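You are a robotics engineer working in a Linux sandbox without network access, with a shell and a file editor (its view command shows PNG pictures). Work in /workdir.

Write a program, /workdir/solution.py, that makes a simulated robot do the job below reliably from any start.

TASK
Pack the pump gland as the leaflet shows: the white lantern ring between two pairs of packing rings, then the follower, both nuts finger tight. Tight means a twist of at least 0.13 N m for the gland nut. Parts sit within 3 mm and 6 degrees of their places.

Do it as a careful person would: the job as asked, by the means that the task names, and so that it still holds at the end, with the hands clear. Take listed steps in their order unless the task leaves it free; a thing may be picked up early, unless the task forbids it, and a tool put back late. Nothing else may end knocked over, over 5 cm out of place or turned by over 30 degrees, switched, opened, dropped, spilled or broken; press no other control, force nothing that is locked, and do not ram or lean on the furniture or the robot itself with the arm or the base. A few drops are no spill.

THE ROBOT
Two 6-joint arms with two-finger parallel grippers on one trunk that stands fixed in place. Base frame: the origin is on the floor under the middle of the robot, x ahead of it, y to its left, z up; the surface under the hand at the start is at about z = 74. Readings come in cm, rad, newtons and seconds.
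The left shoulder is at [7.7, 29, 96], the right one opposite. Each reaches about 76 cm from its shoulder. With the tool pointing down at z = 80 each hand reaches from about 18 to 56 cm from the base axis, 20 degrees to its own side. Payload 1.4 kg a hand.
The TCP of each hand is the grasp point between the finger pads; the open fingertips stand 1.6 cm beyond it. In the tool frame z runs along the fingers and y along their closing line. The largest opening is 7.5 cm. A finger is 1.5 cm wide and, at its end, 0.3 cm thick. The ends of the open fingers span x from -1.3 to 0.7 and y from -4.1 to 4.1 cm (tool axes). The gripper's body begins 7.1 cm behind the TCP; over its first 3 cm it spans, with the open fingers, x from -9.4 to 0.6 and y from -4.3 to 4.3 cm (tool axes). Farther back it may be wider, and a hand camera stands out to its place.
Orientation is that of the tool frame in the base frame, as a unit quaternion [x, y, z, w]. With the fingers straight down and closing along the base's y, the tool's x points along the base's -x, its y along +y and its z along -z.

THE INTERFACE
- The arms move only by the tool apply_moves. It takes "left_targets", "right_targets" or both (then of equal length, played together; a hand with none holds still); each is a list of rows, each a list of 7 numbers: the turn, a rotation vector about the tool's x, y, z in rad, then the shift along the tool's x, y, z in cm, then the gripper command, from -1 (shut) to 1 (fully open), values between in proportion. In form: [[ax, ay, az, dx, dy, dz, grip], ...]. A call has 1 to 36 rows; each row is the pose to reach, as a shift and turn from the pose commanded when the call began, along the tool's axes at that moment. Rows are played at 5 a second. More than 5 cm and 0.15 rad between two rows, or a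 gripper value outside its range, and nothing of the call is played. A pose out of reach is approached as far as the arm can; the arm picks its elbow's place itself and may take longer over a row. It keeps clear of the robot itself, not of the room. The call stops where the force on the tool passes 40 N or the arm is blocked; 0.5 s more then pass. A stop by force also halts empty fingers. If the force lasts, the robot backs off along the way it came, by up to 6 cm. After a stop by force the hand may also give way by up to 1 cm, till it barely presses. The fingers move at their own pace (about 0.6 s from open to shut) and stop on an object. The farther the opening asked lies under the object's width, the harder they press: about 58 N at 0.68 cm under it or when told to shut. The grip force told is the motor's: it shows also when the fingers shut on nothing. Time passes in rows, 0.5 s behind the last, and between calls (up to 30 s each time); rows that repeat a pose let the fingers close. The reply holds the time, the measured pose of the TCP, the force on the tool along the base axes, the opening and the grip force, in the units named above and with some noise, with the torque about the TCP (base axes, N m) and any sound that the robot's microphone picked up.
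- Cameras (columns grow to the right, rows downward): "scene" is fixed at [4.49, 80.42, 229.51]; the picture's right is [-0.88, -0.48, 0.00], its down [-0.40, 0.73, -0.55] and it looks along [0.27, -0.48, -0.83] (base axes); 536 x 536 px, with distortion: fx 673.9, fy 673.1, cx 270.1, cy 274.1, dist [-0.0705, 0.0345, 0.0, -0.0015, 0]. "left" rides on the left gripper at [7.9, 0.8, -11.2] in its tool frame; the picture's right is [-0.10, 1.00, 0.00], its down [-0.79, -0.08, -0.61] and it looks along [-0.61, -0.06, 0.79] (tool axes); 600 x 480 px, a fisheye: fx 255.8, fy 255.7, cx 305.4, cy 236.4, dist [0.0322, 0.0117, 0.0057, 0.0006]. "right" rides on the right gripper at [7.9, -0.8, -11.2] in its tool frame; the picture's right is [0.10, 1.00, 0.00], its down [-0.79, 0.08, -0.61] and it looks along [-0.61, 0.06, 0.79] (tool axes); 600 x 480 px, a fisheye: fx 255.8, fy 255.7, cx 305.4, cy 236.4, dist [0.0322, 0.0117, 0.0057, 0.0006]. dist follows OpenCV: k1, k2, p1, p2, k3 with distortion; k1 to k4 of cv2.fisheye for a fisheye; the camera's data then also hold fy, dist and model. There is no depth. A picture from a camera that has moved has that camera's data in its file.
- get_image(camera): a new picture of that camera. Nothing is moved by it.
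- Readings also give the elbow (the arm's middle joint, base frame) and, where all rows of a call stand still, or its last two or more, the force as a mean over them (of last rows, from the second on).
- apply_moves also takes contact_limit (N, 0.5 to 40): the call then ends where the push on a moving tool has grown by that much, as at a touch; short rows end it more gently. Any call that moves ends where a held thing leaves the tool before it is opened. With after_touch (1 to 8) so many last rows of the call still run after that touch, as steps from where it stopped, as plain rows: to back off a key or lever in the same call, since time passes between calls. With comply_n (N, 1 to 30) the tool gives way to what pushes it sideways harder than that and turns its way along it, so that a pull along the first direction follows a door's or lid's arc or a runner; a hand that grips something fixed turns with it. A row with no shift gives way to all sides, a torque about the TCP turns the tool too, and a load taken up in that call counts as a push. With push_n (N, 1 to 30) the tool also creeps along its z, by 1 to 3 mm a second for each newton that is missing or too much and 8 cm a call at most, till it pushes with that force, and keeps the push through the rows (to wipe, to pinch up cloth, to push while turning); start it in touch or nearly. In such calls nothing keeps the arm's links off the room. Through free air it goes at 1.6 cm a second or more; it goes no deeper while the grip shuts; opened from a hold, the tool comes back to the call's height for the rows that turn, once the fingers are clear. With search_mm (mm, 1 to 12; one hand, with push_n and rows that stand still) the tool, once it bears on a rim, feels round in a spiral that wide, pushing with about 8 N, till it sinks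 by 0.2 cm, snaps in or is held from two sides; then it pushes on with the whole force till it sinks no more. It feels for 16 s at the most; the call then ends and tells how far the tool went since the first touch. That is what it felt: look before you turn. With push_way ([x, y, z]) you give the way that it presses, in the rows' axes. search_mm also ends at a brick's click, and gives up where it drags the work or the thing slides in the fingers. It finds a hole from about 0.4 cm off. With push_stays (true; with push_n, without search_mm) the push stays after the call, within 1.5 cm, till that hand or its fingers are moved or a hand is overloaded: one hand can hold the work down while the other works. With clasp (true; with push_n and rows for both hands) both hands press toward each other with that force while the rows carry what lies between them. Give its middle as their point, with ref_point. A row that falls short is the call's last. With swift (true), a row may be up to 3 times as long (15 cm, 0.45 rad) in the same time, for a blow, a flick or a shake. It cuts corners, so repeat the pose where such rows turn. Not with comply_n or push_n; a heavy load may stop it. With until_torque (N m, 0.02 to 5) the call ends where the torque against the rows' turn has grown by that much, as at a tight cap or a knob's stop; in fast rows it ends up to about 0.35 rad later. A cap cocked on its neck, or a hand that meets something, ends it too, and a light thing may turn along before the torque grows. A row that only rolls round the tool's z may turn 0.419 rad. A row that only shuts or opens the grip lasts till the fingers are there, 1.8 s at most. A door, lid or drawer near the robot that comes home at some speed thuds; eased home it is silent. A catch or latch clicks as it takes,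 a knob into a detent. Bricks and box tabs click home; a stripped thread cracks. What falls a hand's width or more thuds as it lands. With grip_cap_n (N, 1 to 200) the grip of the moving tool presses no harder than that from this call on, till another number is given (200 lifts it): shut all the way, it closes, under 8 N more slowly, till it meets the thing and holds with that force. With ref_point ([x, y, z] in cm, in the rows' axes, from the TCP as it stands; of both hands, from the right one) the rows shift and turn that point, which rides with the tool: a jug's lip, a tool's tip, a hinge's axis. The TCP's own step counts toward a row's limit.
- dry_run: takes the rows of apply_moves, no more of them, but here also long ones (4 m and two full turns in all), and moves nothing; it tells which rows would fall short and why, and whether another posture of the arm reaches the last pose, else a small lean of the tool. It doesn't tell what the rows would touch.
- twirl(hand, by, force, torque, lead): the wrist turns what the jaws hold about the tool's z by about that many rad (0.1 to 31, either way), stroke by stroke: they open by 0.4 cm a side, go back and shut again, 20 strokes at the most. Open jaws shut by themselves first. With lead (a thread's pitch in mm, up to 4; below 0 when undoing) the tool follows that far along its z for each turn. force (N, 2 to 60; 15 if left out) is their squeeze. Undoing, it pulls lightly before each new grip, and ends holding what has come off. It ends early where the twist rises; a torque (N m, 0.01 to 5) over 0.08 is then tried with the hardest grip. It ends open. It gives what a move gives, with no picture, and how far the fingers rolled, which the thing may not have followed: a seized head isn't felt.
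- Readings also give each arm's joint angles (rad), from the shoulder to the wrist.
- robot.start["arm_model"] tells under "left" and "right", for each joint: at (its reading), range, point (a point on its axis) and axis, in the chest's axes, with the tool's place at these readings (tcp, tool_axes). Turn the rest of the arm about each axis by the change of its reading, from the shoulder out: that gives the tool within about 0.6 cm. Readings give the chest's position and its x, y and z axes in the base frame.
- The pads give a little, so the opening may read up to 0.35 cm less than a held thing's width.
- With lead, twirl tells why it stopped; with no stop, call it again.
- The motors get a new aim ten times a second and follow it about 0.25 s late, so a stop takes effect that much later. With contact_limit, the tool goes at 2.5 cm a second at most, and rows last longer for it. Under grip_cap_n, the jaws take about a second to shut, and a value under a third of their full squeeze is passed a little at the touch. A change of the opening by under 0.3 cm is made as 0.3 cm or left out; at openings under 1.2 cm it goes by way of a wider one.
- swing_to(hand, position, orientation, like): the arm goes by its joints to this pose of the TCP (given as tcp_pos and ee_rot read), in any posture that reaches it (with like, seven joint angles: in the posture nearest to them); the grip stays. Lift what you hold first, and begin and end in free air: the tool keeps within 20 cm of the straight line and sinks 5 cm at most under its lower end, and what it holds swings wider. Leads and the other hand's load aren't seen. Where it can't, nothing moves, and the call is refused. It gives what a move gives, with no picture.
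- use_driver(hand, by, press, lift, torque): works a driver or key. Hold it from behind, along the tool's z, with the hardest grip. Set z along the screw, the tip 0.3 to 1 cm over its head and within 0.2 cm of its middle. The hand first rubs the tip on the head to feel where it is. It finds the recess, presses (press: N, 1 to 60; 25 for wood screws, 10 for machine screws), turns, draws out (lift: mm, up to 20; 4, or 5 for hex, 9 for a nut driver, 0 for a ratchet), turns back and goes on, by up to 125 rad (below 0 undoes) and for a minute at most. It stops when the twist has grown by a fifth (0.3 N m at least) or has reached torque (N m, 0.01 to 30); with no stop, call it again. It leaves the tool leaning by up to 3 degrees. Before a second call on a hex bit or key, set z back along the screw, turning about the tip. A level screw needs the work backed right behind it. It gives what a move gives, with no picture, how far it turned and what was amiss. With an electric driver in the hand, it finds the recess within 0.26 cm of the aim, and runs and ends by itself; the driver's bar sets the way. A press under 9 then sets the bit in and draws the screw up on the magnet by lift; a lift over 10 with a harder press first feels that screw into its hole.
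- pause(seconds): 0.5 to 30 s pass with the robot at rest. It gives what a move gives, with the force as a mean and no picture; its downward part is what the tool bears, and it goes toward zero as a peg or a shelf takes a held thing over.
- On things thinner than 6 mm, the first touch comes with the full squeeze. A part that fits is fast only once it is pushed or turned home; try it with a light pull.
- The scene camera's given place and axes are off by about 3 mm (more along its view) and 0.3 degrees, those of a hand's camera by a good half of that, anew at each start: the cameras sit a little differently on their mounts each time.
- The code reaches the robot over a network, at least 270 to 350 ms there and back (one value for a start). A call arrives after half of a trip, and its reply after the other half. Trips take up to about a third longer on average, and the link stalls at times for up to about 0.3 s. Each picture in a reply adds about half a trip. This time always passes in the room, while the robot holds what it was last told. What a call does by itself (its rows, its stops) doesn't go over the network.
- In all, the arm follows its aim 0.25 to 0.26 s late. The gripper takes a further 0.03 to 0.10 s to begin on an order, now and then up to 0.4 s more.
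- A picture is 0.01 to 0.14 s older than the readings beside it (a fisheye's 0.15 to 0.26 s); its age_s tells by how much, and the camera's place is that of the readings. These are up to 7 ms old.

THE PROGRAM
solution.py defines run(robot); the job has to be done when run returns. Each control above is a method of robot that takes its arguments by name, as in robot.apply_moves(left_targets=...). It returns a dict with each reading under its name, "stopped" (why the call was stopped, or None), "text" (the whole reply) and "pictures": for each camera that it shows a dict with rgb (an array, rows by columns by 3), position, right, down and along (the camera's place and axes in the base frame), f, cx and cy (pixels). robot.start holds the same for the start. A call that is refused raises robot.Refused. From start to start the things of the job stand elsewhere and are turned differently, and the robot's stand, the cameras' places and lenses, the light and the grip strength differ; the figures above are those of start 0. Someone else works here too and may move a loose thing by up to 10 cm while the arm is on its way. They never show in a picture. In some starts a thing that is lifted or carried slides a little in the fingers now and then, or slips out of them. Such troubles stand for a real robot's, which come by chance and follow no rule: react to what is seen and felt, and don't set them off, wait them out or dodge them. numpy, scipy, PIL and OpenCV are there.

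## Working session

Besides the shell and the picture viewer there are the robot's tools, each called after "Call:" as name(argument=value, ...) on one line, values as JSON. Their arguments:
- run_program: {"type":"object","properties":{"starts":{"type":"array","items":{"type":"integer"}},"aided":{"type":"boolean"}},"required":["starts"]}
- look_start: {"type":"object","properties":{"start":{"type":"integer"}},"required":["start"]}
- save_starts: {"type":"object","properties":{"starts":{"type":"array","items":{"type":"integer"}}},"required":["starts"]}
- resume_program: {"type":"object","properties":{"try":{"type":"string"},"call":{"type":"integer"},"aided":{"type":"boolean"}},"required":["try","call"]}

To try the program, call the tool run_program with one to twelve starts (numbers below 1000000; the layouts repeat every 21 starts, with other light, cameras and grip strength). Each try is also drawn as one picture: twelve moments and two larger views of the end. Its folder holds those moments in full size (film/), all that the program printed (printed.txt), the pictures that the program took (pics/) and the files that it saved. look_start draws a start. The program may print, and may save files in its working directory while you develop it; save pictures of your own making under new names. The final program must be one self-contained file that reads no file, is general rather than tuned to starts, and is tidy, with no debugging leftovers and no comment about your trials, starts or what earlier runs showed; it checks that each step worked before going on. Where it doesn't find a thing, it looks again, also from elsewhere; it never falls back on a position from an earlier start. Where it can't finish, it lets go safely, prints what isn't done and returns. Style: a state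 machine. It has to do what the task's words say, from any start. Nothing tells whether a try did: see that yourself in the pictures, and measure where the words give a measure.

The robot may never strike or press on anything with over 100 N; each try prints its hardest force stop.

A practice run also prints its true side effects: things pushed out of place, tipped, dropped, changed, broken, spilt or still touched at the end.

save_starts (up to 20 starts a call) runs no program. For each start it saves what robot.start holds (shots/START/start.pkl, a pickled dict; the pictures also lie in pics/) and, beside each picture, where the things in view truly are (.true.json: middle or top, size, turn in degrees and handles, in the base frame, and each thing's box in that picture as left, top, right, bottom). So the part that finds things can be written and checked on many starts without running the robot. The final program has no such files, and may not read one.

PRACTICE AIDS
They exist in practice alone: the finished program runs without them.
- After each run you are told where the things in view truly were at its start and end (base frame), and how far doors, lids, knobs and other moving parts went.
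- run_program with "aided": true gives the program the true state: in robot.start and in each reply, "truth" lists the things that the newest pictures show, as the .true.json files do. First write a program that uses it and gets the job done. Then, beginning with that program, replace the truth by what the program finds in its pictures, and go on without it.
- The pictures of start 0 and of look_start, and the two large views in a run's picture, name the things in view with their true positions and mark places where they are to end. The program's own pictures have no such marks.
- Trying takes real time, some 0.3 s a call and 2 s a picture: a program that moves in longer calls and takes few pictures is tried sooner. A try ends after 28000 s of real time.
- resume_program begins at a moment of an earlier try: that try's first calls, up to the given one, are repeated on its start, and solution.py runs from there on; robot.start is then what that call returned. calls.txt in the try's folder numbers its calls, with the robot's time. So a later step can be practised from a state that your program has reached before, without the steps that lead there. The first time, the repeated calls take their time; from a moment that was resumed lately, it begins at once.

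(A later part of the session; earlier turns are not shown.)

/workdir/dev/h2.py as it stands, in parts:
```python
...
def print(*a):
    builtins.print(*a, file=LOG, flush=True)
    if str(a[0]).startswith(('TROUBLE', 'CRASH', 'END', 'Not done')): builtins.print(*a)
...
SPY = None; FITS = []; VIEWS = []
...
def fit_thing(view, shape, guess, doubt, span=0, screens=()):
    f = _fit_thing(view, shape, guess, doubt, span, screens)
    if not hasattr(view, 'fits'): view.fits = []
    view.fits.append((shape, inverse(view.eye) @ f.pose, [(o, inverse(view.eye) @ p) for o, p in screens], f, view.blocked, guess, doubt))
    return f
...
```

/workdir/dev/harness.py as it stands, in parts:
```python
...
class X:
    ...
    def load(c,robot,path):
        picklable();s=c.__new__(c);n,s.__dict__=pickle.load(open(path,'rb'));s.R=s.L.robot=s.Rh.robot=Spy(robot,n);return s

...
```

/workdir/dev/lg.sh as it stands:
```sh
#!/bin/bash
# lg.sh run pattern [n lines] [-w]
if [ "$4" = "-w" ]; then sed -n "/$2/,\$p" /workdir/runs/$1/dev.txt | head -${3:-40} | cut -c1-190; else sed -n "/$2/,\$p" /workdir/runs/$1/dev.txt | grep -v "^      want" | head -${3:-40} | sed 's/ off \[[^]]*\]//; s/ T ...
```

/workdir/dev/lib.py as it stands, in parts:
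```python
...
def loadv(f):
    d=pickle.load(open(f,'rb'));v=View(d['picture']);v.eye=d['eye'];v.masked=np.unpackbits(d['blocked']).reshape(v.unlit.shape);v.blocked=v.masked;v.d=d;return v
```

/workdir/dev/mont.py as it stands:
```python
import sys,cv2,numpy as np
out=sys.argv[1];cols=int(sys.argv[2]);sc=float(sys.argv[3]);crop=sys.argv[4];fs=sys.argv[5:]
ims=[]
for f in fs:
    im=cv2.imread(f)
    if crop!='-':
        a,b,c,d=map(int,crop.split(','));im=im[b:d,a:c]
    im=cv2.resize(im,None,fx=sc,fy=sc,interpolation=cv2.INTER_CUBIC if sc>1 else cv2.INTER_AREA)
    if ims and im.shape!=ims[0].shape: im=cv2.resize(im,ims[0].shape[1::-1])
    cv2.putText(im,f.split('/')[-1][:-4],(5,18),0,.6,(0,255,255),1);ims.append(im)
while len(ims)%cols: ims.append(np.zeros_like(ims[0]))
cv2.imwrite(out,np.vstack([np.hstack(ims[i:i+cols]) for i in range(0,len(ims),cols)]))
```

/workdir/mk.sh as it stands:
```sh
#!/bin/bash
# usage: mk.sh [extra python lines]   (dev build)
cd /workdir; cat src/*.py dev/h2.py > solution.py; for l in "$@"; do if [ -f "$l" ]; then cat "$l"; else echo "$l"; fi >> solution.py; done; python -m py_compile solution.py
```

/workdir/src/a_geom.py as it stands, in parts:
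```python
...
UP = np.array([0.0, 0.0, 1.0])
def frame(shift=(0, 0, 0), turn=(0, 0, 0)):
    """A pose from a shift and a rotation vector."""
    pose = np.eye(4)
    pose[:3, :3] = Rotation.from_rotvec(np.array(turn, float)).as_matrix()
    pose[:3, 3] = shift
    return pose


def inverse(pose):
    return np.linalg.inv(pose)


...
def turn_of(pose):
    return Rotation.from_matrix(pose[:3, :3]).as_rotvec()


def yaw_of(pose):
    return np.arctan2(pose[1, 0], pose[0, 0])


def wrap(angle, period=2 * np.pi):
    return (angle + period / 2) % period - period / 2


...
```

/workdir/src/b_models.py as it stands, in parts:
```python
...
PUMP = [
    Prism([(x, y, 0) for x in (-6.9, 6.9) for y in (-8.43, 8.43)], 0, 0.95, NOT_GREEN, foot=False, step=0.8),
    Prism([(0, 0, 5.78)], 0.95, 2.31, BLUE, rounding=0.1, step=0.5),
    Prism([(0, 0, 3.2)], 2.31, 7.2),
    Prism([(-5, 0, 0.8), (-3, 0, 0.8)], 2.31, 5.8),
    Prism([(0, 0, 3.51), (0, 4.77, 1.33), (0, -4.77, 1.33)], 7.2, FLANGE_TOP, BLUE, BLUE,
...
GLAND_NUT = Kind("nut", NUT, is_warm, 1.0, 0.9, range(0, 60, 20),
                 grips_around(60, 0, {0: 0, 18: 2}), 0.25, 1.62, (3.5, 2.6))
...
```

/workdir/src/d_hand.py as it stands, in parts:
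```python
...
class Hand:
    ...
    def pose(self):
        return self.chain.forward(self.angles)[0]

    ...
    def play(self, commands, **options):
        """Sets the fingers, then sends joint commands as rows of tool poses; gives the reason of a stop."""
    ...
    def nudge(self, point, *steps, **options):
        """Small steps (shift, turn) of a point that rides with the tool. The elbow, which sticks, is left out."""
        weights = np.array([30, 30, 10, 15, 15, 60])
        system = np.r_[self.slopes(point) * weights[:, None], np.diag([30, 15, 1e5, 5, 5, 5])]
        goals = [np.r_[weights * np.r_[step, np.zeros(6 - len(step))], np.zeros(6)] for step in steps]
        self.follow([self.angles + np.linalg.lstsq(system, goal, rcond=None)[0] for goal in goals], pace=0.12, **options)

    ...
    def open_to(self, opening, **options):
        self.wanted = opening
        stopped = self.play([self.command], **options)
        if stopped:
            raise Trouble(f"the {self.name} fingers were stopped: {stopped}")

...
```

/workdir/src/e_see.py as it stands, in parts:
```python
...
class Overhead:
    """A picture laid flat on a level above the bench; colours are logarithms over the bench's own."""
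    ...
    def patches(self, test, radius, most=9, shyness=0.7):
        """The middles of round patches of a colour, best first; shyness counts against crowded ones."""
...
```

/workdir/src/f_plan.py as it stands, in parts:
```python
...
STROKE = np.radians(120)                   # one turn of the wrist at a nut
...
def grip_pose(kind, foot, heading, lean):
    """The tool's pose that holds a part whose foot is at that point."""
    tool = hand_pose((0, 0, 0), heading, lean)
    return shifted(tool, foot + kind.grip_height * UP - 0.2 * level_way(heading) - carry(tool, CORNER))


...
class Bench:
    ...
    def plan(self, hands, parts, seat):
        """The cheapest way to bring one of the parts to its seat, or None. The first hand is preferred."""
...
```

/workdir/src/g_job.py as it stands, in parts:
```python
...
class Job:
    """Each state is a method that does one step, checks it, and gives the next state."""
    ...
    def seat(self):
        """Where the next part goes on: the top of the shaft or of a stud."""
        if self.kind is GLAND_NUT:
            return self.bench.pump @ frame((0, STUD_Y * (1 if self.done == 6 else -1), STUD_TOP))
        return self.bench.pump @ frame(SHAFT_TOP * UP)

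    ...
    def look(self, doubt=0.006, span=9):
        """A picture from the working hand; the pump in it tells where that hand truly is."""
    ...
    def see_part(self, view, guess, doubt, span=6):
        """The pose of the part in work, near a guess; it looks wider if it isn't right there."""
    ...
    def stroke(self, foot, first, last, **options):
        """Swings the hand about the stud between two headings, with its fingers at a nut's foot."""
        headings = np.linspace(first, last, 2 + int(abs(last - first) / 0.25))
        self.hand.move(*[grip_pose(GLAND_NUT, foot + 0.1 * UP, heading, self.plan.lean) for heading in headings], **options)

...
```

View /workdir/tmp/a.jpg

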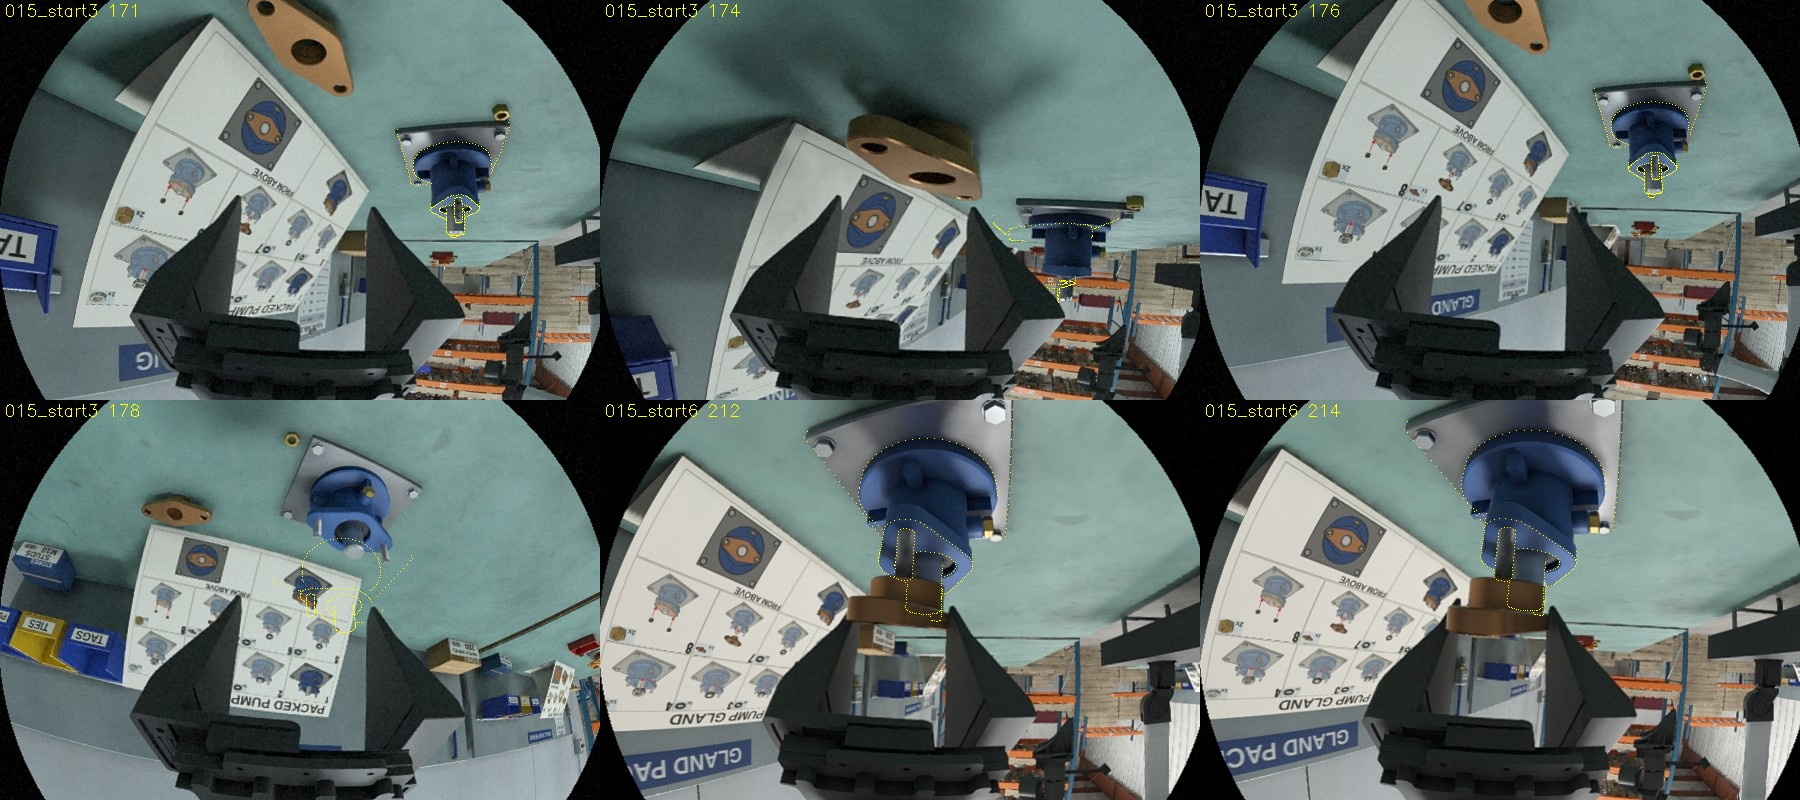

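```bash
cd /workdir; grep -E "@(1[0-9][0-9]) pump" runs/015_start3/dev.txt | tail -22 | head -12 | cut -c1-150; sed -n '/== approach done 5/,/@178/p' runs/015_start3/dev.txt | grep want | cut -c1-200; sed -n '/== align done 5/,/@214/p' runs/015_start6/dev.txt | grep -E "want|pump" | cut -c1-200; cat tmp/p2.py
```

```text
   @143 pump 0.90/311 jump [ 0.15  0.06 -0.21] off [ 20  -5  17 -31   9   7] corner [ 9.26 12.08 14.66]
   @146 pump 0.51/239 jump [0. 0. 0.] off [ 20  -5  17 -31   9   7] corner [ 9.43 11.77  3.81]
   @148 pump 0.42/218 jump [0. 0. 0.] off [ 20  -5  17 -31   9   7] corner [ 9.12 11.83  0.76]
   @150 pump 0.47/207 jump [0. 0. 0.] off [ 20  -5  17 -31   9   7] corner [ 9.08 11.85 -0.09]
   @152 pump 0.44/206 jump [0. 0. 0.] off [ 20  -5  17 -31   9   7] corner [ 9.17 11.81 -0.01]
   @155 pump 0.86/311 jump [-0.27 -0.2   0.27] off [ 25 -13  24 -32   8   3] corner [-0.6  -0.41 14.04]
   @157 pump 0.84/296 jump [0.28 0.3  0.04] off [ 19 -14  24 -33  10   2] corner [ 0.33  0.47 12.59]
   @161 pump 0.80/297 jump [-0.07 -0.04 -0.16] off [ 21 -12  25 -35  11   1] corner [ 0.08 -0.11 12.65]
   @163 pump 0.78/295 jump [-0.01 -0.03  0.06] off [ 21 -13  26 -36  11  -1] corner [-0.09  0.04 10.71]
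   @165 pump 0.78/257 jump [ 0.02 -0.01 -0.06] off [ 21 -11  26 -38  11  -3] corner [-0.06  0.02  8.77]
   @167 pump 0.73/296 jump [ 0.02  0.   -0.02] off [ 21 -10  25 -38  11   0] corner [ 0.06 -0.36  8.82]
   @171 pump 0.76/328 jump [-0.91  0.71 -1.46] off [ -5  36   7  89  33 -53] corner [  9.91 -24.33  14.55]
      want [0, -81, -126, 208, 0, 0] miss [0, 4, -15, 6, 0, 0] trail [0, -36, -35, 30, 0, 0] lag [[-6, -37, -30, -18, -17, -11], [8, 31, 16, 28, 18, 10]]
      want [-1140, -896, 602, 1074, 2, -85] miss [-2, 21, -5, -5, -18, 0] trail [-8, -16, 11, 23, -1, -11] lag [[-7, -27, -30, -18, -17, -11], [8, 31, 13, 24, 7, 10]]
      want [191, 1223, -1337, -120, -676, -1012] miss [0, -6, 26, 35, 2, -9] trail [6, 18, -1, 9, -18, -17] lag [[-6, -28, -17, -15, -19, -14], [6, 21, 19, 22, 22, 11]]
      want [-37, 23, -37, -7, -115, -8] miss [-1, -17, -6, 12, -6, 3] trail [-7, 3, -23, -2, -25, -11] lag [[-6, -28, -21, -6, -23, -12], [6, 10, 19, 22, 22, 11]]
      want [-2, 37, 334, -352, -8, -16] miss [-2, -57, 11, -20, 3, -4] trail [-8, -47, 30, -26, -19, -16] lag [[-8, -28, -21, -17, -21, -15], [6, 0, 26, 22, 22, 11]]
      want [1, -115, -329, 403, 2, 26] miss [1, 47, 20, -5, -4, 1] trail [8, 19, -1, 17, 17, 11] lag [[-8, -17, -10, -17, -21, -15], [8, 0, 26, 19, 19, 11]]
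      want [542, -867, 1168, -294, 807, 1109] miss [0, -15, -3, -10, 1, 6] trail [7, -32, 24, -27, 20, 18] lag [[-8, -28, -10, -24, -21, -15], [7, 0, 25, 19, 19, 16]]
      want [0, -81, -408, 471, 1, 10] miss [0, -70, 2, -31, -35, 1] trail [0, -41, -7, -18, -17, 11] lag [[-8, -30, -8, -16, -21, -17], [9, 30, 11, 2, 7, 12]]
      want [319, -613, 1031, -586, 10, 103] miss [34, -36, 8, -54, -83, 12] trail [43, -6, 17, -70, -76, 24] lag [[-8, -30, -8, -26, -21, -17], [15, 30, 15, 2, -3, 20]]
   @212 pump 0.78/227 jump [ 0.21 -0.23 -0.01] off [-4 -1  4  6 29 -7] corner [ 0.14 -3.64 12.1 ]
      want [13, -53, 135, -238, -165, 50] miss [21, 1, 3, -69, -121, 7] trail [44, -28, 16, -96, -141, 27] lag [[-8, -28, -8, -29, -29, -17], [15, 30, 16, 2, -3, 25]]
   @214 pump 0.80/230 jump [ 0.07 -0.36 -0.1 ] off [-11   2   2  11  29  -9] corner [ 0.16 -3.54 12.06]
      want [0, -41, -77, 118, 0, 0] miss [5, -37, -37, -4, -5, 0] trail [5, -64, -45, -2, -10, 1] lag [[-8, -39, -18, -29, -29, -17], [15, 30, 16, -1, -3, 25]]
      want [33, -16, 31, -165, -126, 9] miss [-7, -23, -16, -116, -25, -23] trail [8, 7, -2, -145, -54, 2] lag [[-8, -39, -18, -29, -29, -17], [10, 20, 5, -1, -3, 14]]
   @217 pump 0.72/239 jump [-0.22  0.58  0.12] off [ 0  1  1 12 24 -5] corner [-3.44 -0.18 12.  ]
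      want [0, -43, -77, 120, 0, 0] miss [0, -26, -27, 1, -14, -2] trail [3, -63, -45, 0, -19, -2] lag [[-8, -46, -29, -29, -29, -17], [10, 20, 5, 0, -3, 14]]
      want [-18, -5, 36, -235, -34, -29] miss [-2, -20, 1, -36, -27, 5] trail [-10, -1, 4, -65, -56, -12] lag [[-10, -46, -29, -29, -29, -14], [10, 9, 4, 0, -3, 14]]
   @220 pump 0.74/247 jump [ 0.16 -0.1   0.02] off [ -2   3  -2  10  24 -11] corner [-0.54 -0.69 13.16]
END done 5 t 386.8 pump (array([ 54.14, -10.4 ]), np.float64(-0.9))
exec(open('/workdir/tmp/p1.py').read().split("for s in range")[0])
for s in range(20):
    b=Bench();b.pump=frame((54,-20 if s==19 else -10,74))
    b.parts=[Part(K[t['name']],frame((*t['centre'][:2],74),np.radians(t['yaw']-90*('foll' in t['name']))*UP)) for t in truth_of(s) if t['name'] in K and 'gland' in t['name']]
    k=GLAND_FOLLOWER;seat=b.pump@frame((0,0,11.7));f=[q for q in b.parts if q.kind is k]
    p=b.plan([Rh,L],f,seat)
    if not p: print(s,'NONE',f[0].pose[:2,3],np.degrees(wrap(yaw_of(f[0].pose),np.pi)).round());continue
    e=lambda foot,h:p.hand.chain.solve(grip_pose(k,foot,h,p.lean))[0][2]
    print(s,f[0].pose[:2,3],np.degrees(wrap(yaw_of(f[0].pose),np.pi)).round(),'%s%.1f h%.0f l%.0f seat %.0f e %.2f %.2f'%(p.hand.name[0],p.cost,np.degrees(p.heading),np.degrees(p.lean),np.degrees(wrap(p.seat_heading)),e(p.part.pose[:3,3],p.heading),e(seat[:3,3]+UP,p.seat_heading)))
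```

```bash
cd /workdir; for s in 1 19; do sed -n '/== descend done 5/,/== thread_shaft done 5/p' runs/015_start$s/dev.txt | grep -E "want|==" | cut -c1-200 | sed 's/      want//' | tail -16; done; grep -i -E "mass|weig" -r runs/015_start1/printed.txt | head; cat runs/015_start1/calls.txt | tail -3; python - <<'E'
import json,glob
f=sorted(glob.glob('/workdir/shots/1/pics/*scene.true.json'))[0]
for t in json.load(open(f))['things']: print({k:v for k,v in t.items() if k!='box'})
E
```

```text
 [4, -7, 0, -15, -2, -6] miss [4, -5, -4, -8, -2, 0] trail [9, -49, -4, -36, -30, -12] lag [[-6, -46, -34, -29, -29, -12], [7, 30, 8, 17, 14, 14]]
 [4, -7, 0, -12, -2, 0] miss [2, -7, 0, -12, 0, 0] trail [9, -51, 0, -40, -29, -2] lag [[-6, -46, -34, -29, -29, -12], [8, 30, 8, 17, 14, 14]]
 [3, -7, 0, -12, 2, 0] miss [3, -7, -1, -11, 2, 0] trail [11, -51, -1, -39, 15, 0] lag [[-6, -46, -34, -29, -29, -12], [11, 30, 8, 17, 15, 14]]
 [3, -8, 0, -12, 4, -1] miss [-1, -6, 0, -12, -5, -1] trail [9, -50, 0, -40, 9, 0] lag [[-6, -46, -34, -29, -29, -12], [10, 30, 8, 17, 11, 14]]
 [1, -6, 0, -12, 0, -1] miss [0, -6, -2, -10, -2, -1] trail [9, -52, -2, -38, -2, 0] lag [[-6, -46, -34, -29, -29, -12], [9, 30, 8, 17, 11, 14]]
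 [0, -7, 0, -12, -1, -1] miss [0, -6, -4, -8, -1, -1] trail [3, -51, -4, -36, -33, 0] lag [[-6, -46, -34, -29, -29, -12], [9, 30, 8, 17, 11, 14]]
 [1, -7, 0, -10, -2, -4] miss [1, -5, -5, -2, -2, 3] trail [0, -50, -5, -31, -33, -9] lag [[-6, -46, -34, -29, -29, -10], [9, 30, 8, 17, 11, 14]]
 [1, -8, 0, -7, -2, 3] miss [1, -8, 0, -7, -2, -1] trail [0, -52, 0, -36, -33, 12] lag [[-6, -46, -34, -29, -29, -10], [9, 30, 8, 17, 11, 12]]
 [1, -8, 0, -7, -2, -1] miss [1, -6, -2, -5, -2, -1] trail [0, -50, -2, -34, -33, 0] lag [[-6, -46, -34, -29, -29, -10], [9, 30, 8, 17, 11, 12]]
 [1, -9, 0, -8, -2, -4] miss [1, -9, 0, -8, -2, -2] trail [0, -53, 0, -36, -33, -11] lag [[-6, -46, -34, -29, -29, -11], [9, 30, 8, 17, 11, 12]]
 [1, -9, 0, -8, -2, -2] miss [1, -9, -3, -6, -2, -2] trail [-2, -53, -3, -34, -31, -2] lag [[-6, -46, -34, -29, -29, -11], [9, 30, 8, 17, 11, 12]]
 [1, -10, 0, -8, -2, -2] miss [1, -10, -2, -5, -2, -2] trail [0, -56, -2, -34, -31, 0] lag [[-6, -46, -34, -29, -29, -11], [9, 30, 8, 17, 11, 12]]
 [-1, -10, 0, -6, -3, 1] miss [-1, -8, -9, 6, 1, 1] trail [-8, -52, -9, -22, -28, 0] lag [[-8, -46, -34, -24, -28, -11], [9, 30, 8, 17, 11, 12]]
 [-1, -12, 0, -2, 0, 1] miss [-1, -7, -12, 11, 0, 1] trail [-10, -53, -12, -13, -2, 0] lag [[-10, -46, -34, -16, -28, -11], [9, 30, 8, 17, 11, 12]]
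 [-1, -14, 0, 0, 0, 1] miss [-1, -14, 0, -2, 0, 1] trail [-11, -59, 0, -2, 0, 0] lag [[-11, -46, -34, -16, -28, -11], [9, 30, 8, 17, 11, 12]]
== thread_shaft done 5 call 196 t 346
 [5, 0, 0, -18, 7, -6] miss [5, -2, -9, -8, 7, -2] trail [8, -2, -9, -22, 35, -14] lag [[-6, -46, -34, -20, -18, -14], [6, 32, 13, 18, 29, 13]]
 [5, -7, 0, -15, 7, -2] miss [4, -4, -3, 3, 7, -2] trail [10, -49, -3, -16, 36, -2] lag [[-6, -46, -34, -17, -18, -14], [9, 32, 13, 18, 29, 13]]
 [4, -5, 0, 1, 8, -1] miss [-1, -5, 0, -1, 8, -1] trail [7, -49, 0, -2, 36, 0] lag [[-6, -46, -34, -17, -18, -14], [8, 32, 13, 18, 29, 13]]
 [-1, -7, 0, 0, 14, 1] miss [-1, -5, -7, 2, 10, 1] trail [-10, -49, -7, 2, 38, 0] lag [[-8, -46, -34, -17, -18, -14], [8, 32, 13, 18, 29, 13]]
 [-1, -8, 0, -3, 10, 1] miss [-1, -6, -5, 4, 9, 1] trail [0, -51, -5, -13, 38, 0] lag [[-8, -46, -34, -15, -18, -14], [8, 32, 13, 18, 29, 13]]
 [-1, -9, 0, 0, 9, 1] miss [-1, -9, -2, 2, 7, 1] trail [0, -53, -2, 2, 36, 0] lag [[-8, -46, -34, -15, -18, -14], [8, 32, 13, 18, 29, 13]]
 [0, -12, 0, 0, 7, 2] miss [0, -10, -2, 0, 5, 2] trail [-2, -56, -2, 0, 34, 0] lag [[-8, -46, -34, -15, -18, -14], [8, 32, 13, 18, 29, 13]]
 [0, -11, 0, -2, 5, 2] miss [0, -13, 0, -2, 5, 2] trail [-1, -59, 0, -16, 33, 0] lag [[-8, -46, -34, -16, -18, -14], [8, 32, 13, 18, 29, 13]]
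 [0, -13, 0, -2, 5, 2] miss [0, -13, 0, -2, 5, 2] trail [1, -59, 0, -17, 33, 0] lag [[-8, -46, -34, -17, -18, -14], [8, 32, 13, 18, 29, 13]]
 [0, -11, 0, -1, 6, 2] miss [0, -9, 0, -1, 6, 2] trail [2, -55, 0, 0, 34, 0] lag [[-8, -46, -34, -17, -18, -14], [8, 32, 13, 18, 29, 13]]
 [0, -9, 0, -1, 6, 2] miss [0, -9, -2, -1, 6, 2] trail [0, -53, -2, 0, 34, 0] lag [[-8, -46, -34, -17, -18, -14], [8, 32, 13, 18, 29, 13]]
 [0, -10, 0, -3, 6, 2] miss [0, -10, 0, 0, 6, 2] trail [0, -56, 0, -17, 34, 0] lag [[-8, -46, -34, -17, -18, -14], [8, 32, 13, 18, 29, 13]]
 [0, -11, 0, 0, 5, 0] miss [0, -10, 0, -2, 5, 0] trail [0, -56, 0, -2, 33, 0] lag [[-8, -46, -34, -17, -18, -14], [8, 32, 13, 18, 29, 13]]
 [0, -10, 0, -2, 5, 0] miss [0, -8, -8, 7, 5, 0] trail [0, -52, -8, -9, 33, 0] lag [[-8, -46, -34, -12, -18, -14], [8, 32, 13, 18, 29, 13]]
 [0, -12, 0, 1, 5, 0] miss [0, -12, 0, -1, 5, 0] trail [0, -58, 0, -2, 33, 0] lag [[-8, -46, -34, -12, -18, -14], [8, 32, 13, 18, 29, 13]]
== thread_shaft done 5 call 184 t 329
272 547.2 s apply_moves
273 553.0 s apply_moves
274 553.4 s get_image
{'name': 'packing ring', 'centre': [46.4, 2.6, 74.5], 'size': [4.4, 4.4, 1.0], 'yaw': -64.0, 'tilt': 0, 'foot_top_z': [74.0, 75.0]}
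{'name': 'packing ring', 'centre': [43.0, 10.2, 74.5], 'size': [4.4, 4.4, 1.0], 'yaw': -92.0, 'tilt': 0, 'foot_top_z': [74.0, 75.0]}
{'name': 'lantern ring', 'centre': [57.3, 14.7, 74.7], 'size': [4.4, 4.4, 1.4], 'yaw': -71.0, 'tilt': 0, 'foot_top_z': [74.0, 75.4]}
{'name': 'packing ring', 'centre': [64.5, 12.5, 74.5], 'size': [4.4, 4.4, 1.0], 'yaw': -74.0, 'tilt': 0, 'foot_top_z': [74.0, 75.0]}
{'name': 'packing ring', 'centre': [49.1, 21.6, 74.5], 'size': [4.4, 4.4, 1.0], 'yaw': -57.0, 'tilt': 0, 'foot_top_z': [74.0, 75.0]}
{'name': 'gland follower', 'centre': [58.0, -32.4, 75.3], 'size': [11.8, 5.2, 2.6], 'yaw': -116.0, 'tilt': 0, 'foot_top_z': [74.0, 76.6]}
{'name': 'gland nut', 'centre': [45.9, -23.5, 74.5], 'size': [2.0, 1.7, 1.0], 'yaw': -65.0, 'tilt': 0, 'foot_top_z': [74.0, 75.0]}
{'name': 'gland nut', 'centre': [40.0, -39.8, 74.5], 'size': [2.0, 1.7, 1.0], 'yaw': -52.0, 'tilt': 0, 'foot_top_z': [74.0, 75.0]}
```

```bash
cd /workdir; grep -E "^   @|== descend|== locate" runs/015_start3/dev.txt | awk 'NR<8 || (/@1(7|8|9)[0-9]/)' | cut -c1-150; python - <<'E'
exec(open('dev/lib.py').read())
import glob
for f in sorted(glob.glob('runs/015_start3/v_*.pkl')):
    d=pickle.load(open(f,'rb'))
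    if d['extra']['hand']=='right': print(f[-7:-4],d['extra']['angles'],end=' | ')
E
```

```text
== locate_pump done 0 call 1 t 3
   @8 pump 0.90/332 jump [ 0.01 -0.01  0.07] off [  8 -11   8 -29   8  -5] corner [-11.09  29.64  15.49]
== descend done 0 call 8 t 20 left packing ring cost 6.4 at [43.81 19.29 74.13] head -15 lean 42 open 6.2 seat -40
   @11 pump 0.65/316 jump [ 0.12 -0.15  0.01] off [ 12  -8   3 -28  10  -7] corner [-11.19  29.54   3.14]
   @13 pump 0.53/305 jump [0. 0. 0.] off [ 12  -8   3 -28  10  -7] corner [-11.12  29.77   0.5 ]
   @17 pump 0.46/294 jump [0. 0. 0.] off [ 12  -8   3 -28  10  -7] corner [-11.06  29.48   0.23]
   @19 pump 0.47/318 jump [0. 0. 0.] off [ 12  -8   3 -28  10  -7] corner [-11.06  29.48   0.23]
   @171 pump 0.76/328 jump [-0.91  0.71 -1.46] off [ -5  36   7  89  33 -53] corner [  9.91 -24.33  14.55]
   @174 pump 0.20/175 jump [0. 0. 0.] off [ -5  36   7  89  33 -53] corner [  9.52 -24.32   1.25]
   @176 pump 0.77/329 jump [-0.18  0.07 -0.23] off [ -5  22  43  75  33 -51] corner [  9.44 -24.35  18.19]
   @178 pump 0.17/292 jump [0. 0. 0.] off [ -5  22  43  75  33 -51] corner [-11.92  -9.9   20.59]
   @181 pump 0.85/328 jump [0.28 0.26 0.38] off [ 15 -15  19 -37  17  -4] corner [-12.21  20.39  21.53]
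   @184 pump 0.33/57 jump [0. 0. 0.] off [ -5  22  43  75  33 -51] corner [-23.81 -18.27  21.75]
   @187 pump 0.93/113 jump [ 0.17  0.22 -0.03] off [  9 -15  19 -38  23  -3] corner [-24.96  20.17  21.19]
   @190 pump 0.11/324 jump [0. 0. 0.] off [ -5  22  43  75  33 -51] corner [ -1.35 -19.3   19.83]
   @193 pump 0.90/321 jump [-0.23 -0.54 -0.15] off [ 18  -8  12 -31  14   0] corner [-2.73 21.94 19.25]
   @196 pump 0.10/335 jump [0. 0. 0.] off [ -5  22  43  75  33 -51] corner [ -8.78 -31.47  21.53]
   @199 pump 0.86/273 jump [0.27 0.09 0.22] off [ 15  -6   3 -33  14   5] corner [-11.14  42.26  21.25]
003 [0.27 0.24 1.6  0.96 1.58 0.01] | 038 [ 0.68  0.59  1.4   0.55  1.51 -0.07] | 041 [ 0.68  0.77  1.61  0.15  1.51 -0.09] | 043 [ 0.68  0.83  1.62  0.08  1.51 -0.09] | 045 [ 0.68  0.84  1.62  0.07  1.51 -0.09] | 047 [ 0.68  0.84  1.63  0.06  1.51 -0.09] | 050 [ 0.38  0.6   1.44  0.5   1.57 -0.01] | 054 [ 0.39  0.63  1.44  0.49  1.57 -0.  ] | 057 [ 0.39  0.63  1.44  0.49  1.59 -0.01] | 059 [ 0.39  0.66  1.45  0.48  1.59 -0.01] | 061 [ 0.39  0.65  1.56  0.33  1.59 -0.  ] | 063 [0.39 0.65 1.57 0.32 1.59 0.  ] | 171 [-0.24  1.15  0.39  1.2   0.89 -1.09] | 174 [-0.27  1.27  0.75  0.86  0.76 -1.13] | 176 [-0.27  1.11  0.4   1.26  0.77 -1.1 ] | 178 [0.27 0.25 1.61 0.97 1.57 0.  ] | 184 [ 0.07 -0.05  1.89  1.2   1.58  0.07] | 190 [-0.04  0.52  1.27  0.98  1.31 -0.6 ] | 196 [-0.3   0.33  1.47  0.99  1.55 -0.04] | 202 [0.26 0.24 1.6  0.96 1.57 0.01] | 208 [ 0.07 -0.03  1.88  1.2   1.58  0.07] | 214 [-0.04  0.53  1.26  0.98  1.31 -0.6 ] | 220 [-0.3   0.34  1.47  0.99  1.56 -0.04] | 
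```

```bash
cd /workdir; grep -E "^   @(38|41|50|54|57|59|61|63) " runs/015_start3/dev.txt | cut -c1-150; python - <<'E'
exec(open('dev/lib.py').read())
for n in (63,171,176,178,190,196,202):
    v=loadv(f'runs/015_start3/v_{n:03d}.pkl');e=v.d['extra']
    m=inverse(e['mount'])
    d=inverse(v.pose)@v.eye
    print(n,'eye vs read',(v.eye-v.pose)[:3,3],np.degrees(turn_of(v.eye@inverse(v.pose))))
    pump=e['pump']
    best=None
    for mid in Overhead(v,3.5).patches(is_blue,5,2,0):
        f=fit_thing(v,PUMP,frame(mid),[4,4,4,.1,.1,.1],20)
        if best is None or f.share>best.share: best=f
    eye=pump@inverse(best.pose)@v.eye
    print('    free fit %.2f'%best.share,(eye-v.pose)[:3,3],np.degrees(turn_of(eye@inverse(v.pose))))
E
```

```text
   @38 pump 0.86/227 jump [ 0.83 -0.67 -0.05] off [-14  40 -45  70  45 -51] corner [-7.68 13.01 15.54]
   @41 pump 0.74/173 jump [0.32 0.13 0.18] off [-17  44 -59  76  42 -56] corner [-7.82 13.65  3.69]
   @50 pump 0.79/313 jump [-0.16  0.04 -0.17] off [-15  41 -57  87  40 -43] corner [ 0.13 -0.37 13.72]
   @54 pump 0.74/304 jump [-0.07  0.17 -0.1 ] off [-11  44 -58  88  40 -43] corner [ 0.01  0.39 12.51]
   @57 pump 0.76/306 jump [-0.02  0.   -0.14] off [-11  47 -57  86  38 -44] corner [ 0.08  0.1  12.63]
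   @59 pump 0.75/300 jump [ 0.11 -0.    0.3 ] off [-12  43 -63  90  39 -44] corner [-0.05 -0.02 11.1 ]
   @61 pump 0.80/286 jump [-0.11 -0.06 -0.25] off [-13  46 -58  88  38 -41] corner [-0.09 -0.03  9.08]
   @63 pump 0.77/310 jump [ 0.01 -0.    0.03] off [-12  44 -56  86  39 -43] corner [-0.15 -0.04  9.04]
63 eye vs read [ 0.37 -1.03 -0.29] [-4.92  2.65  0.15]
    free fit 0.77 [ 0.36 -1.04 -0.3 ] [-4.91  2.58  0.19]
171 eye vs read [-1.55 -0.49 -2.01] [-1.41  6.12  0.7 ]
    free fit 0.83 [-2.38 -0.11 -2.38] [-0.97  6.06 -0.54]
176 eye vs read [-1.39 -0.39 -2.22] [-0.98  5.67  0.69]
    free fit 0.85 [-2.36  0.05 -2.46] [-0.79  5.47 -0.74]
178 eye vs read [-1.24 -1.47 -0.94] [-4.92  6.86  1.79]
    free fit 0.84 [ 1.64 -0.2   1.95] [-2.51 -1.86  0.22]
190 eye vs read [-1.53 -0.87 -1.37] [-2.75  7.31  1.03]
    free fit 0.83 [-0.47 -0.53  0.3 ] [-3.03  3.24 -0.21]
196 eye vs read [-1.73 -0.62 -1.04] [-0.72  8.39  1.54]
    free fit 0.85 [-0.95 -0.29  0.28] [-1.62  4.44  0.21]
202 eye vs read [-1.24 -1.44 -1.  ] [-4.85  6.92  1.69]
    free fit 0.85 [ 0.07 -0.63  0.12] [-3.75  2.99  0.39]
```

```bash
cd /workdir; dev/lg.sh 015_start1 "== choose done 6" 200 | grep -v "^==.*turn_nut" | cut -c1-150 | awk 'NR<48 || NR>100'; ls runs/015_start1/s_2[67]* runs/015_start19/s_2[56]*
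```

```text
== choose done 6 call 206 t 362
== approach done 6 call 206 t 362
   #207 t364 r rows 6 F [0.6, -1.0, -3.2] w 6.67 0.1  
   #208 t370 r rows 21 F [5.6, -0.9, 0.9] w 3.67 0.0  
   @209 pump 0.54/173 jump [0. 0. 0.] corner [-13.76 -29.93  16.02]
== descend done 6 call 209 t 370 right nut cost 6.6 at [ 40.07 -39.46  72.77] head 8 lean 42 open 3.5 seat 88
   #210 t375 r rows 12 F [-3.8, 3.2, -2.1] w 3.67 0.0  
   #211 t378 r rows 8 F [-0.1, -1.2, 3.2] w 3.67 0.1  
   @212 pump 0.51/323 jump [0. 0. 0.] corner [-14.55 -29.65   1.98]
      part 0.93/128 [-14.54 -29.17  -0.43] tilt [-0.9  1.5] yaw 7.7 inhand [2.31 0.48 3.45] TRUE [40.0, -39.8, 74.5] -52.0 0
   #213 t380 r rows 5 F [0.2, -1.6, 4.2] w 3.67 0.2  
   @214 pump 0.40/320 jump [0. 0. 0.] corner [-14.8  -29.05   0.21]
      part 0.80/119 [-14.4  -29.24  -0.27] tilt [-0.7  1.5] yaw 8.1 inhand [ 0.79 -0.24  2.19] TRUE [40.0, -39.8, 74.5] -52.0 0
   #215 t382 r rows 4 F [-0.8, 0.8, 2.9] w 3.67 0.0  
   #216 t384 r rows 4 F [0.4, 0.9, 0.9] w 3.67 0.1  
   @217 pump 0.39/321 jump [0. 0. 0.] corner [-14.55 -29.32   0.05]
      part 0.83/128 [-14.49 -29.22  -0.17] tilt [-0.6  1.3] yaw 7.6 inhand [0.85 0.09 1.81] TRUE [40.0, -39.8, 74.5] -52.0 0
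== grasp done 6 call 217 t 384
   #218 t387 r rows 2 F [0.4, -0.1, 1.8] w 1.61 30.6  
   @219 pump 0.46/321 jump [0. 0. 0.] corner [-14.31 -29.46   0.19]
      part 0.80/128 [-14.51 -29.48  -0.17] tilt [-0.1  1.6] yaw 6.4 inhand [1.15 0.01 1.73] TRUE [40.1, -40.1, 74.5] -52.0 0
== align done 6 call 219 t 387
   #220 t390 r rows 9 F [0.9, 0.6, -4.7] w 1.61 30.1  
   #221 t394 r rows 17 F [4.1, 1.4, 1.3] w 1.61 29.9  
   @222 pump 0.49/185 jump [0. 0. 0.] corner [-0.19  5.4  14.65]
      part 0.85/128 [-0.21  5.15 14.29] tilt [-0.8 -0.1] yaw 86.2 inhand [1.18 0.01 1.69] TRUE [53.5, -4.6, 88.8] 28.0 0
   #223 t397 r rows 9 F [-3.4, -0.6, 2.0] w 1.61 29.7  
   #224 t399 r rows 5 F [-2.3, 0.5, 2.2] w 1.61 29.8  
   #225 t401 r rows 4 F [-5.1, -0.4, 1.3] w 1.61 29.9  
   @226 pump 0.47/215 jump [0. 0. 0.] corner [ 0.06  5.06 11.77]
      part 0.79/128 [ 0.02  4.8  11.42] tilt [1.3 0.8] yaw 85.8 inhand [1.18 0.01 1.68] TRUE [53.9, -5.3, 86.0] 27.0 2
== start_nut done 6 call 226 t 401
   #227 t405 r rows 15 F [0.6, 0.2, 5.1] w 1.61 30.3  
   @228 pump 0.47/218 jump [0. 0. 0.] corner [ 0.07  5.06 11.33]
      part 0.82/128 [ 0.06  4.8  10.99] tilt [0.9 0.2] yaw 85.8 inhand [ 1.18 -0.02  1.67] TRUE [54.0, -5.2, 85.6] 28.0 0
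   #229 t411 r rows 23 F [-7.4, -7.8, 0.1] w 1.61 30.2  
   @230 pump 0.51/322 jump [0. 0. 0.] corner [ 0.38  4.34 11.34]
      part 0.73/128 [ 0.16  4.47 11.  ] tilt [1.2 0.7] yaw -33.8 inhand [ 1.17 -0.02  1.67] TRUE [54.0, -5.2, 85.6] -92.0 0
   #231 t414 r rows 5 F [6.8, 4.9, -3.6] w 1.61 30.0  
   @232 pump 0.51/322 jump [0. 0. 0.] corner [ 0.36  4.33 11.51]
      part 0.70/128 [ 0.15  4.46 11.15] tilt [1.9 0.6] yaw -33.7 inhand [ 1.18 -0.02  1.68] TRUE [54.0, -5.2, 85.6] -92.0 0
   #233 t416 r rows 4 F [0.6, 0.8, 2.7] w 1.61 30.4  
   #234 t422 r rows 23 F [-12.3, -2.1, -1.0] w 3.52 0.0  
   @235 pump 0.51/241 jump [0. 0. 0.] corner [ 0.01  4.62 11.64]
      part 0.63/128 [ 0.08  4.81 10.98] tilt [0.1 0. ] yaw -44.6 inhand [ 1.05 -0.06  2.21] TRUE [54.0, -5.2, 85.6] -92.0 0
      ERR [-0.01 -0.02 -0.3 ] flat -11.6
   #236 t424 r rows 4 F [0.8, 0.6, 2.2] w 3.52 0.2  
   @274 pump 0.47/249 jump [0. 0. 0.] corner [ 0.02  4.56 10.75]
      part 0.74/102 [ 0.06  4.8  10.51] tilt [0. 0.] yaw -40.0 inhand [ 0.72 -0.02  1.94] TRUE [54.0, -5.2, 85.1] -93.0 0
      ERR [-0.04  0.03  0.11] flat -7.0
END done 6 t 553.0 pump (array([54.06, -9.63]), np.float64(0.7))
runs/015_start1/s_263_turn_nut.pkl
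runs/015_start1/s_268_turn_nut.pkl
runs/015_start1/s_272_turn_nut.pkl
runs/015_start19/s_253_turn_nut.pkl
runs/015_start19/s_257_turn_nut.pkl
runs/015_start19/s_261_turn_nut.pkl
```

```bash
cd /workdir; cat > tmp/x_tight.py <<'E'
import sys
def turn_nut(self):
    hand, first = self.hand, self.plan.seat_heading
    self.count = getattr(self, 'count', 0) + 1
    hand.wanted = 3.5
    self.stroke(self.nut[:3, 3], self.heading, first)
    self.nut = self.see_part(self.look(), self.nut, [0.03, 0.03, 0.15, 0.005, 0.005, 0.25], 0)
    self.nut = frame((*self.seat[:2, 3], self.nut[2, 3]), yaw_of(self.nut) * UP)
    goal = grip_pose(GLAND_NUT, self.nut[:3, 3] + 0.1 * UP, first, self.plan.lean)
    error = goal[:3, 3] - hand.pose[:3, 3]
    print("      ERR", error, "flat", np.degrees(wrap(yaw_of(self.nut) - first, np.pi / 3)).round(1))
    if np.linalg.norm(error) > 0.3:
        hand.nudge(hand.pose[:3, 3], error)
    if self.count > 7: return None
    hand.open_to(0)
    try:
        self.stroke(self.nut[:3, 3], first, first - STROKE, free=False, until_torque=[0.2, 0.2, 0.2, 0.2, 0.2, 0.3, 0.4][self.count - 1])
    except Trouble as t:
        print('STOP', t); print(SPY.log[-1][3]['text'][:900].replace('\n', ' | '))
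        m = hand.motors; hand.play([hand.command] * 2); print('   zero rows moved', 1000 * (hand.motors - m))
    y = hand.pose[:3, 1]; self.heading = first + wrap(np.arctan2(-y[0], y[1]) - first + 1)- 1
    print('   turned', np.degrees(first - self.heading).round(1))
    self.see_part(self.look(), frame(self.nut[:3, 3], self.heading * UP), [0.1, 0.1, 0.15, 0.005, 0.005, 0.25], 0)
    self.nut = frame(self.nut[:3, 3] - 0.03 * UP, self.heading * UP)
    return self.turn_nut
Job.turn_nut = turn_nut
E
./mk.sh tmp/x_tight.py "RESUME='/workdir/runs/015_start1/s_272_turn_nut.pkl'"
```

```text
(no output)
```

Call:
resume_program(try="015_start1", call=272, aided=true)

```text
start 1: the program ran to its end; ended at 666 s after 37 calls; force stops 0; side effects: none; picture: runs/016_start1/film.png
truly, at the start (base frame, cm): packing ring middle [46.4, 2.6, 74.5], turned -64.0 degrees; packing ring middle [43.0, 10.2, 74.5], turned -92.0 degrees; lantern ring middle [57.3, 14.7, 74.7], turned -71.0 degrees; packing ring middle [64.5, 12.5, 74.5], turned -74.0 degrees; packing ring middle [49.1, 21.6, 74.5], turned -57.0 degrees; gland follower middle [58.0, -32.4, 75.3], turned -116.0 degrees; gland nut middle [45.9, -23.5, 74.5], turned -65.0 degrees; gland nut middle [40.0, -39.8, 74.5], turned -52.0 degrees
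truly, at the end (base frame, cm): packing ring middle [54.0, -10.0, 80.3], turned -102.0 degrees; packing ring middle [54.0, -10.0, 76.9], turned -103.0 degrees; lantern ring middle [54.0, -10.0, 79.1], turned -94.0 degrees; packing ring middle [54.0, -10.0, 81.3], turned -97.0 degrees; packing ring middle [54.0, -10.0, 77.9], turned -82.0 degrees; gland follower middle [54.0, -10.0, 83.2], turned -91.0 degrees; gland nut middle [45.9, -23.5, 74.5], turned -65.0 degrees; gland nut middle [54.0, -5.2, 84.8], turned 151.0 degrees; leaflet middle [79.0, -19.7, 87.3], turned -78.0 degrees
END done 6 t 665.5 pump (array([54.06, -9.63]), np.float64(0.7))
```

```bash
cd /workdir; grep -v "^      want" runs/016_start1/dev.txt | sed 's/ off \[[^]]*\]//' | cut -c1-420 | grep -v "pump 0"
```

```text
== turn_nut done 6 call 272 t 547
   #273 t553 r rows 24 F [-12.0, -2.0, -1.1] T [-0.06, -0.11, -0.03] w 3.52 0.1  
      part 0.69/100 [ 0.06  4.81 10.46] tilt [0. 0.] yaw -40.6 inhand [ 0.74 -0.06  1.94] TRUE [54.0, -5.2, 85.1] -93.0 0
      ERR [0.01 0.02 0.11] flat -7.6
   #275 t556 r rows 2 F [-9.3, -1.2, 0.1] T [-0.08, -0.03, -0.01] w 1.61 29.9  
   #276 t563 r rows 23 F [-6.8, -7.6, -0.4] T [-0.03, 0.06, 0.08] w 1.61 30.2  
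   turned 120.0
      part 0.67/119 [-0.    4.7  10.65] tilt [ 0. -0.] yaw -27.5 inhand [0.97 0.03 1.63] TRUE [54.0, -5.2, 85.1] 148.0 0
== turn_nut done 6 call 277 t 563
   #278 t569 r rows 24 F [-10.9, -1.4, 0.2] T [-0.03, -0.09, -0.06] w 3.52 0.1  
      part 0.84/98 [ 0.06  4.79 10.52] tilt [0.1 0. ] yaw -27.9 inhand [ 0.77 -0.1   1.94] TRUE [54.0, -5.2, 85.1] 148.0 0
      ERR [0.03 0.01 0.09] flat 5.1
   #280 t572 r rows 2 F [-6.7, -1.0, -0.8] T [-0.05, -0.12, -0.02] w 1.61 30.3  
   #281 t579 r rows 23 F [-7.4, -8.5, 1.0] T [0.02, 0.0, 0.09] w 1.61 29.9  
   turned 120.1
      part 0.65/119 [ 0.17  4.54 10.49] tilt [ 0.3 -0.3] yaw -31.7 inhand [0.81 0.03 1.95] TRUE [54.0, -5.2, 85.0] 27.0 0
== turn_nut done 6 call 282 t 579
   #283 t585 r rows 24 F [-11.8, -2.8, -1.2] T [-0.05, -0.09, -0.06] w 3.5 0.0  
      part 0.71/98 [ 0.06  4.81 10.41] tilt [0.1 0. ] yaw -43.1 inhand [0.75 0.01 2.  ] TRUE [54.0, -5.2, 85.0] 27.0 0
      ERR [-0.07  0.06  0.05] flat -10.2
   #285 t588 r rows 2 F [-4.8, 0.2, 0.7] T [-0.05, 0.0, -0.05] w 1.61 30.3  
   #286 t595 r rows 23 F [-8.0, -8.6, 0.3] T [-0.06, 0.03, 0.09] w 1.61 31.0  
   turned 119.9
      part 0.67/128 [ 0.28  4.44 10.4 ] tilt [ 0.4 -0.2] yaw -35.2 inhand [0.73 0.03 1.99] TRUE [54.0, -5.2, 85.0] -93.0 0
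== turn_nut done 6 call 287 t 595
   #288 t602 r rows 24 F [-10.0, -1.4, -0.6] T [-0.08, -0.07, -0.07] w 3.52 0.0  
      part 0.87/65 [ 0.05  4.79 10.35] tilt [0.1 0. ] yaw -28.5 inhand [ 0.87 -0.09  1.89] TRUE [54.0, -5.2, 85.0] -93.0 0
      ERR [ 0.04 -0.1   0.06] flat 4.5
   #290 t604 r rows 2 F [-9.0, -1.6, -0.2] T [-0.07, -0.04, -0.03] w 1.61 29.6  
   #291 t612 r rows 23 F [-7.1, -8.5, 0.2] T [0.07, 0.05, 0.1] w 1.61 29.8  
   turned 120.1
      part 0.64/119 [-0.04  4.62 10.42] tilt [ 0.1 -0. ] yaw -32.5 inhand [1.05 0.02 1.65] TRUE [54.0, -5.2, 84.9] 147.0 0
== turn_nut done 6 call 292 t 612
   #293 t618 r rows 24 F [-8.6, -0.5, 0.1] T [-0.02, -0.05, -0.06] w 3.52 0.0  
      part 0.94/61 [ 0.09  4.8  10.28] tilt [0.1 0. ] yaw -32.2 inhand [ 0.84 -0.01  1.92] TRUE [54.0, -5.2, 84.9] 147.0 0
      ERR [-0.08 -0.05  0.06] flat 0.8
   #295 t621 r rows 2 F [-6.6, -0.1, -0.3] T [-0.03, 0.05, -0.05] w 1.61 30.7  
   #296 t628 r rows 23 F [-7.5, -8.0, 1.2] T [-0.03, 0.02, 0.09] w 1.61 30.7  
   turned 120.0
      part 0.66/119 [ 0.01  4.68 10.46] tilt [ 0.1 -0. ] yaw -32.7 inhand [0.95 0.02 1.64] TRUE [54.0, -5.2, 84.9] 28.0 0
== turn_nut done 6 call 297 t 628
   #298 t634 r rows 24 F [-10.7, -1.6, 0.0] T [-0.06, -0.07, -0.09] w 3.52 0.0  
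      part 0.80/61 [ 0.05  4.8  10.3 ] tilt [0.1 0. ] yaw -27.9 inhand [0.79 0.05 1.87] TRUE [54.0, -5.2, 84.9] 28.0 0
      ERR [-0.11 -0.05  0.12] flat 5.1
   #300 t637 r rows 2 F [-6.1, -0.6, 1.1] T [-0.09, -0.04, -0.03] w 1.61 30.5  
   #301 t644 r rows 23 F [-7.2, -7.9, 0.3] T [-0.01, 0.04, 0.12] w 1.61 30.6  
   turned 120.2
      part 0.65/94 [ 0.27  4.49 10.27] tilt [ 0.3 -0.3] yaw -34.2 inhand [0.73 0.04 1.94] TRUE [54.0, -5.2, 84.8] -93.0 0
== turn_nut done 6 call 302 t 644
   #303 t650 r rows 24 F [-9.3, -1.5, -0.3] T [-0.05, -0.06, -0.06] w 3.52 0.0  
      part 0.93/62 [ 0.17  4.82 10.18] tilt [0.3 0.2] yaw -26.2 inhand [ 0.87 -0.06  2.06] TRUE [54.0, -5.2, 84.8] -88.0 0
      ERR [-0.1   0.   -0.07] flat 6.8
   #305 t653 r rows 2 F [-6.9, -0.4, -0.8] T [-0.07, -0.13, -0.01] w 1.61 30.4  
   #306 t659 r rows 23 F [-7.6, -7.5, 0.3] T [-0.01, 0.03, 0.14] w 1.61 30.8  
   turned 120.1
      part 0.62/75 [ 0.28  4.41 10.22] tilt [ 0.2 -0.3] yaw -32.4 inhand [0.79 0.03 2.06] TRUE [54.0, -5.2, 84.8] 148.0 0
== turn_nut done 6 call 307 t 659
   #308 t666 r rows 24 F [-10.1, -2.2, -0.6] T [-0.03, -0.07, -0.07] w 3.5 0.0  
      part 0.93/58 [ 0.07  4.79 10.19] tilt [ 0.1 -0. ] yaw -27.7 inhand [ 0.7  -0.22  1.94] TRUE [54.0, -5.2, 84.8] 151.0 0
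      ERR [0.15 0.06 0.13] flat 5.3
END done 6 t 665.5 pump (array([54.06, -9.63]), np.float64(0.7))
```

```bash
cd /workdir; python - <<'E'
s=open('tmp/x_tight.py').read()
s=s.replace("if self.count > 7: return None","if self.count > 22 or getattr(self,'lim',0) > 0.36: return None\n    self.lim = getattr(self,'lim',0.1)")
s=s.replace("[0.2, 0.2, 0.2, 0.2, 0.2, 0.3, 0.4][self.count - 1]","self.lim")
s=s.replace("print('STOP', t);","print('STOP', self.lim, t); self.lim += 0.05;")
open('tmp/x_tight.py','w').write(s)
E
./mk.sh tmp/x_tight.py "RESUME='/workdir/runs/015_start1/s_272_turn_nut.pkl'"; python dev/mont.py tmp/a.jpg 3 0.6 - runs/016_start1/o_27[47]*.jpg runs/016_start1/o_30[479]*.jpg
```

```text
(no output)
```

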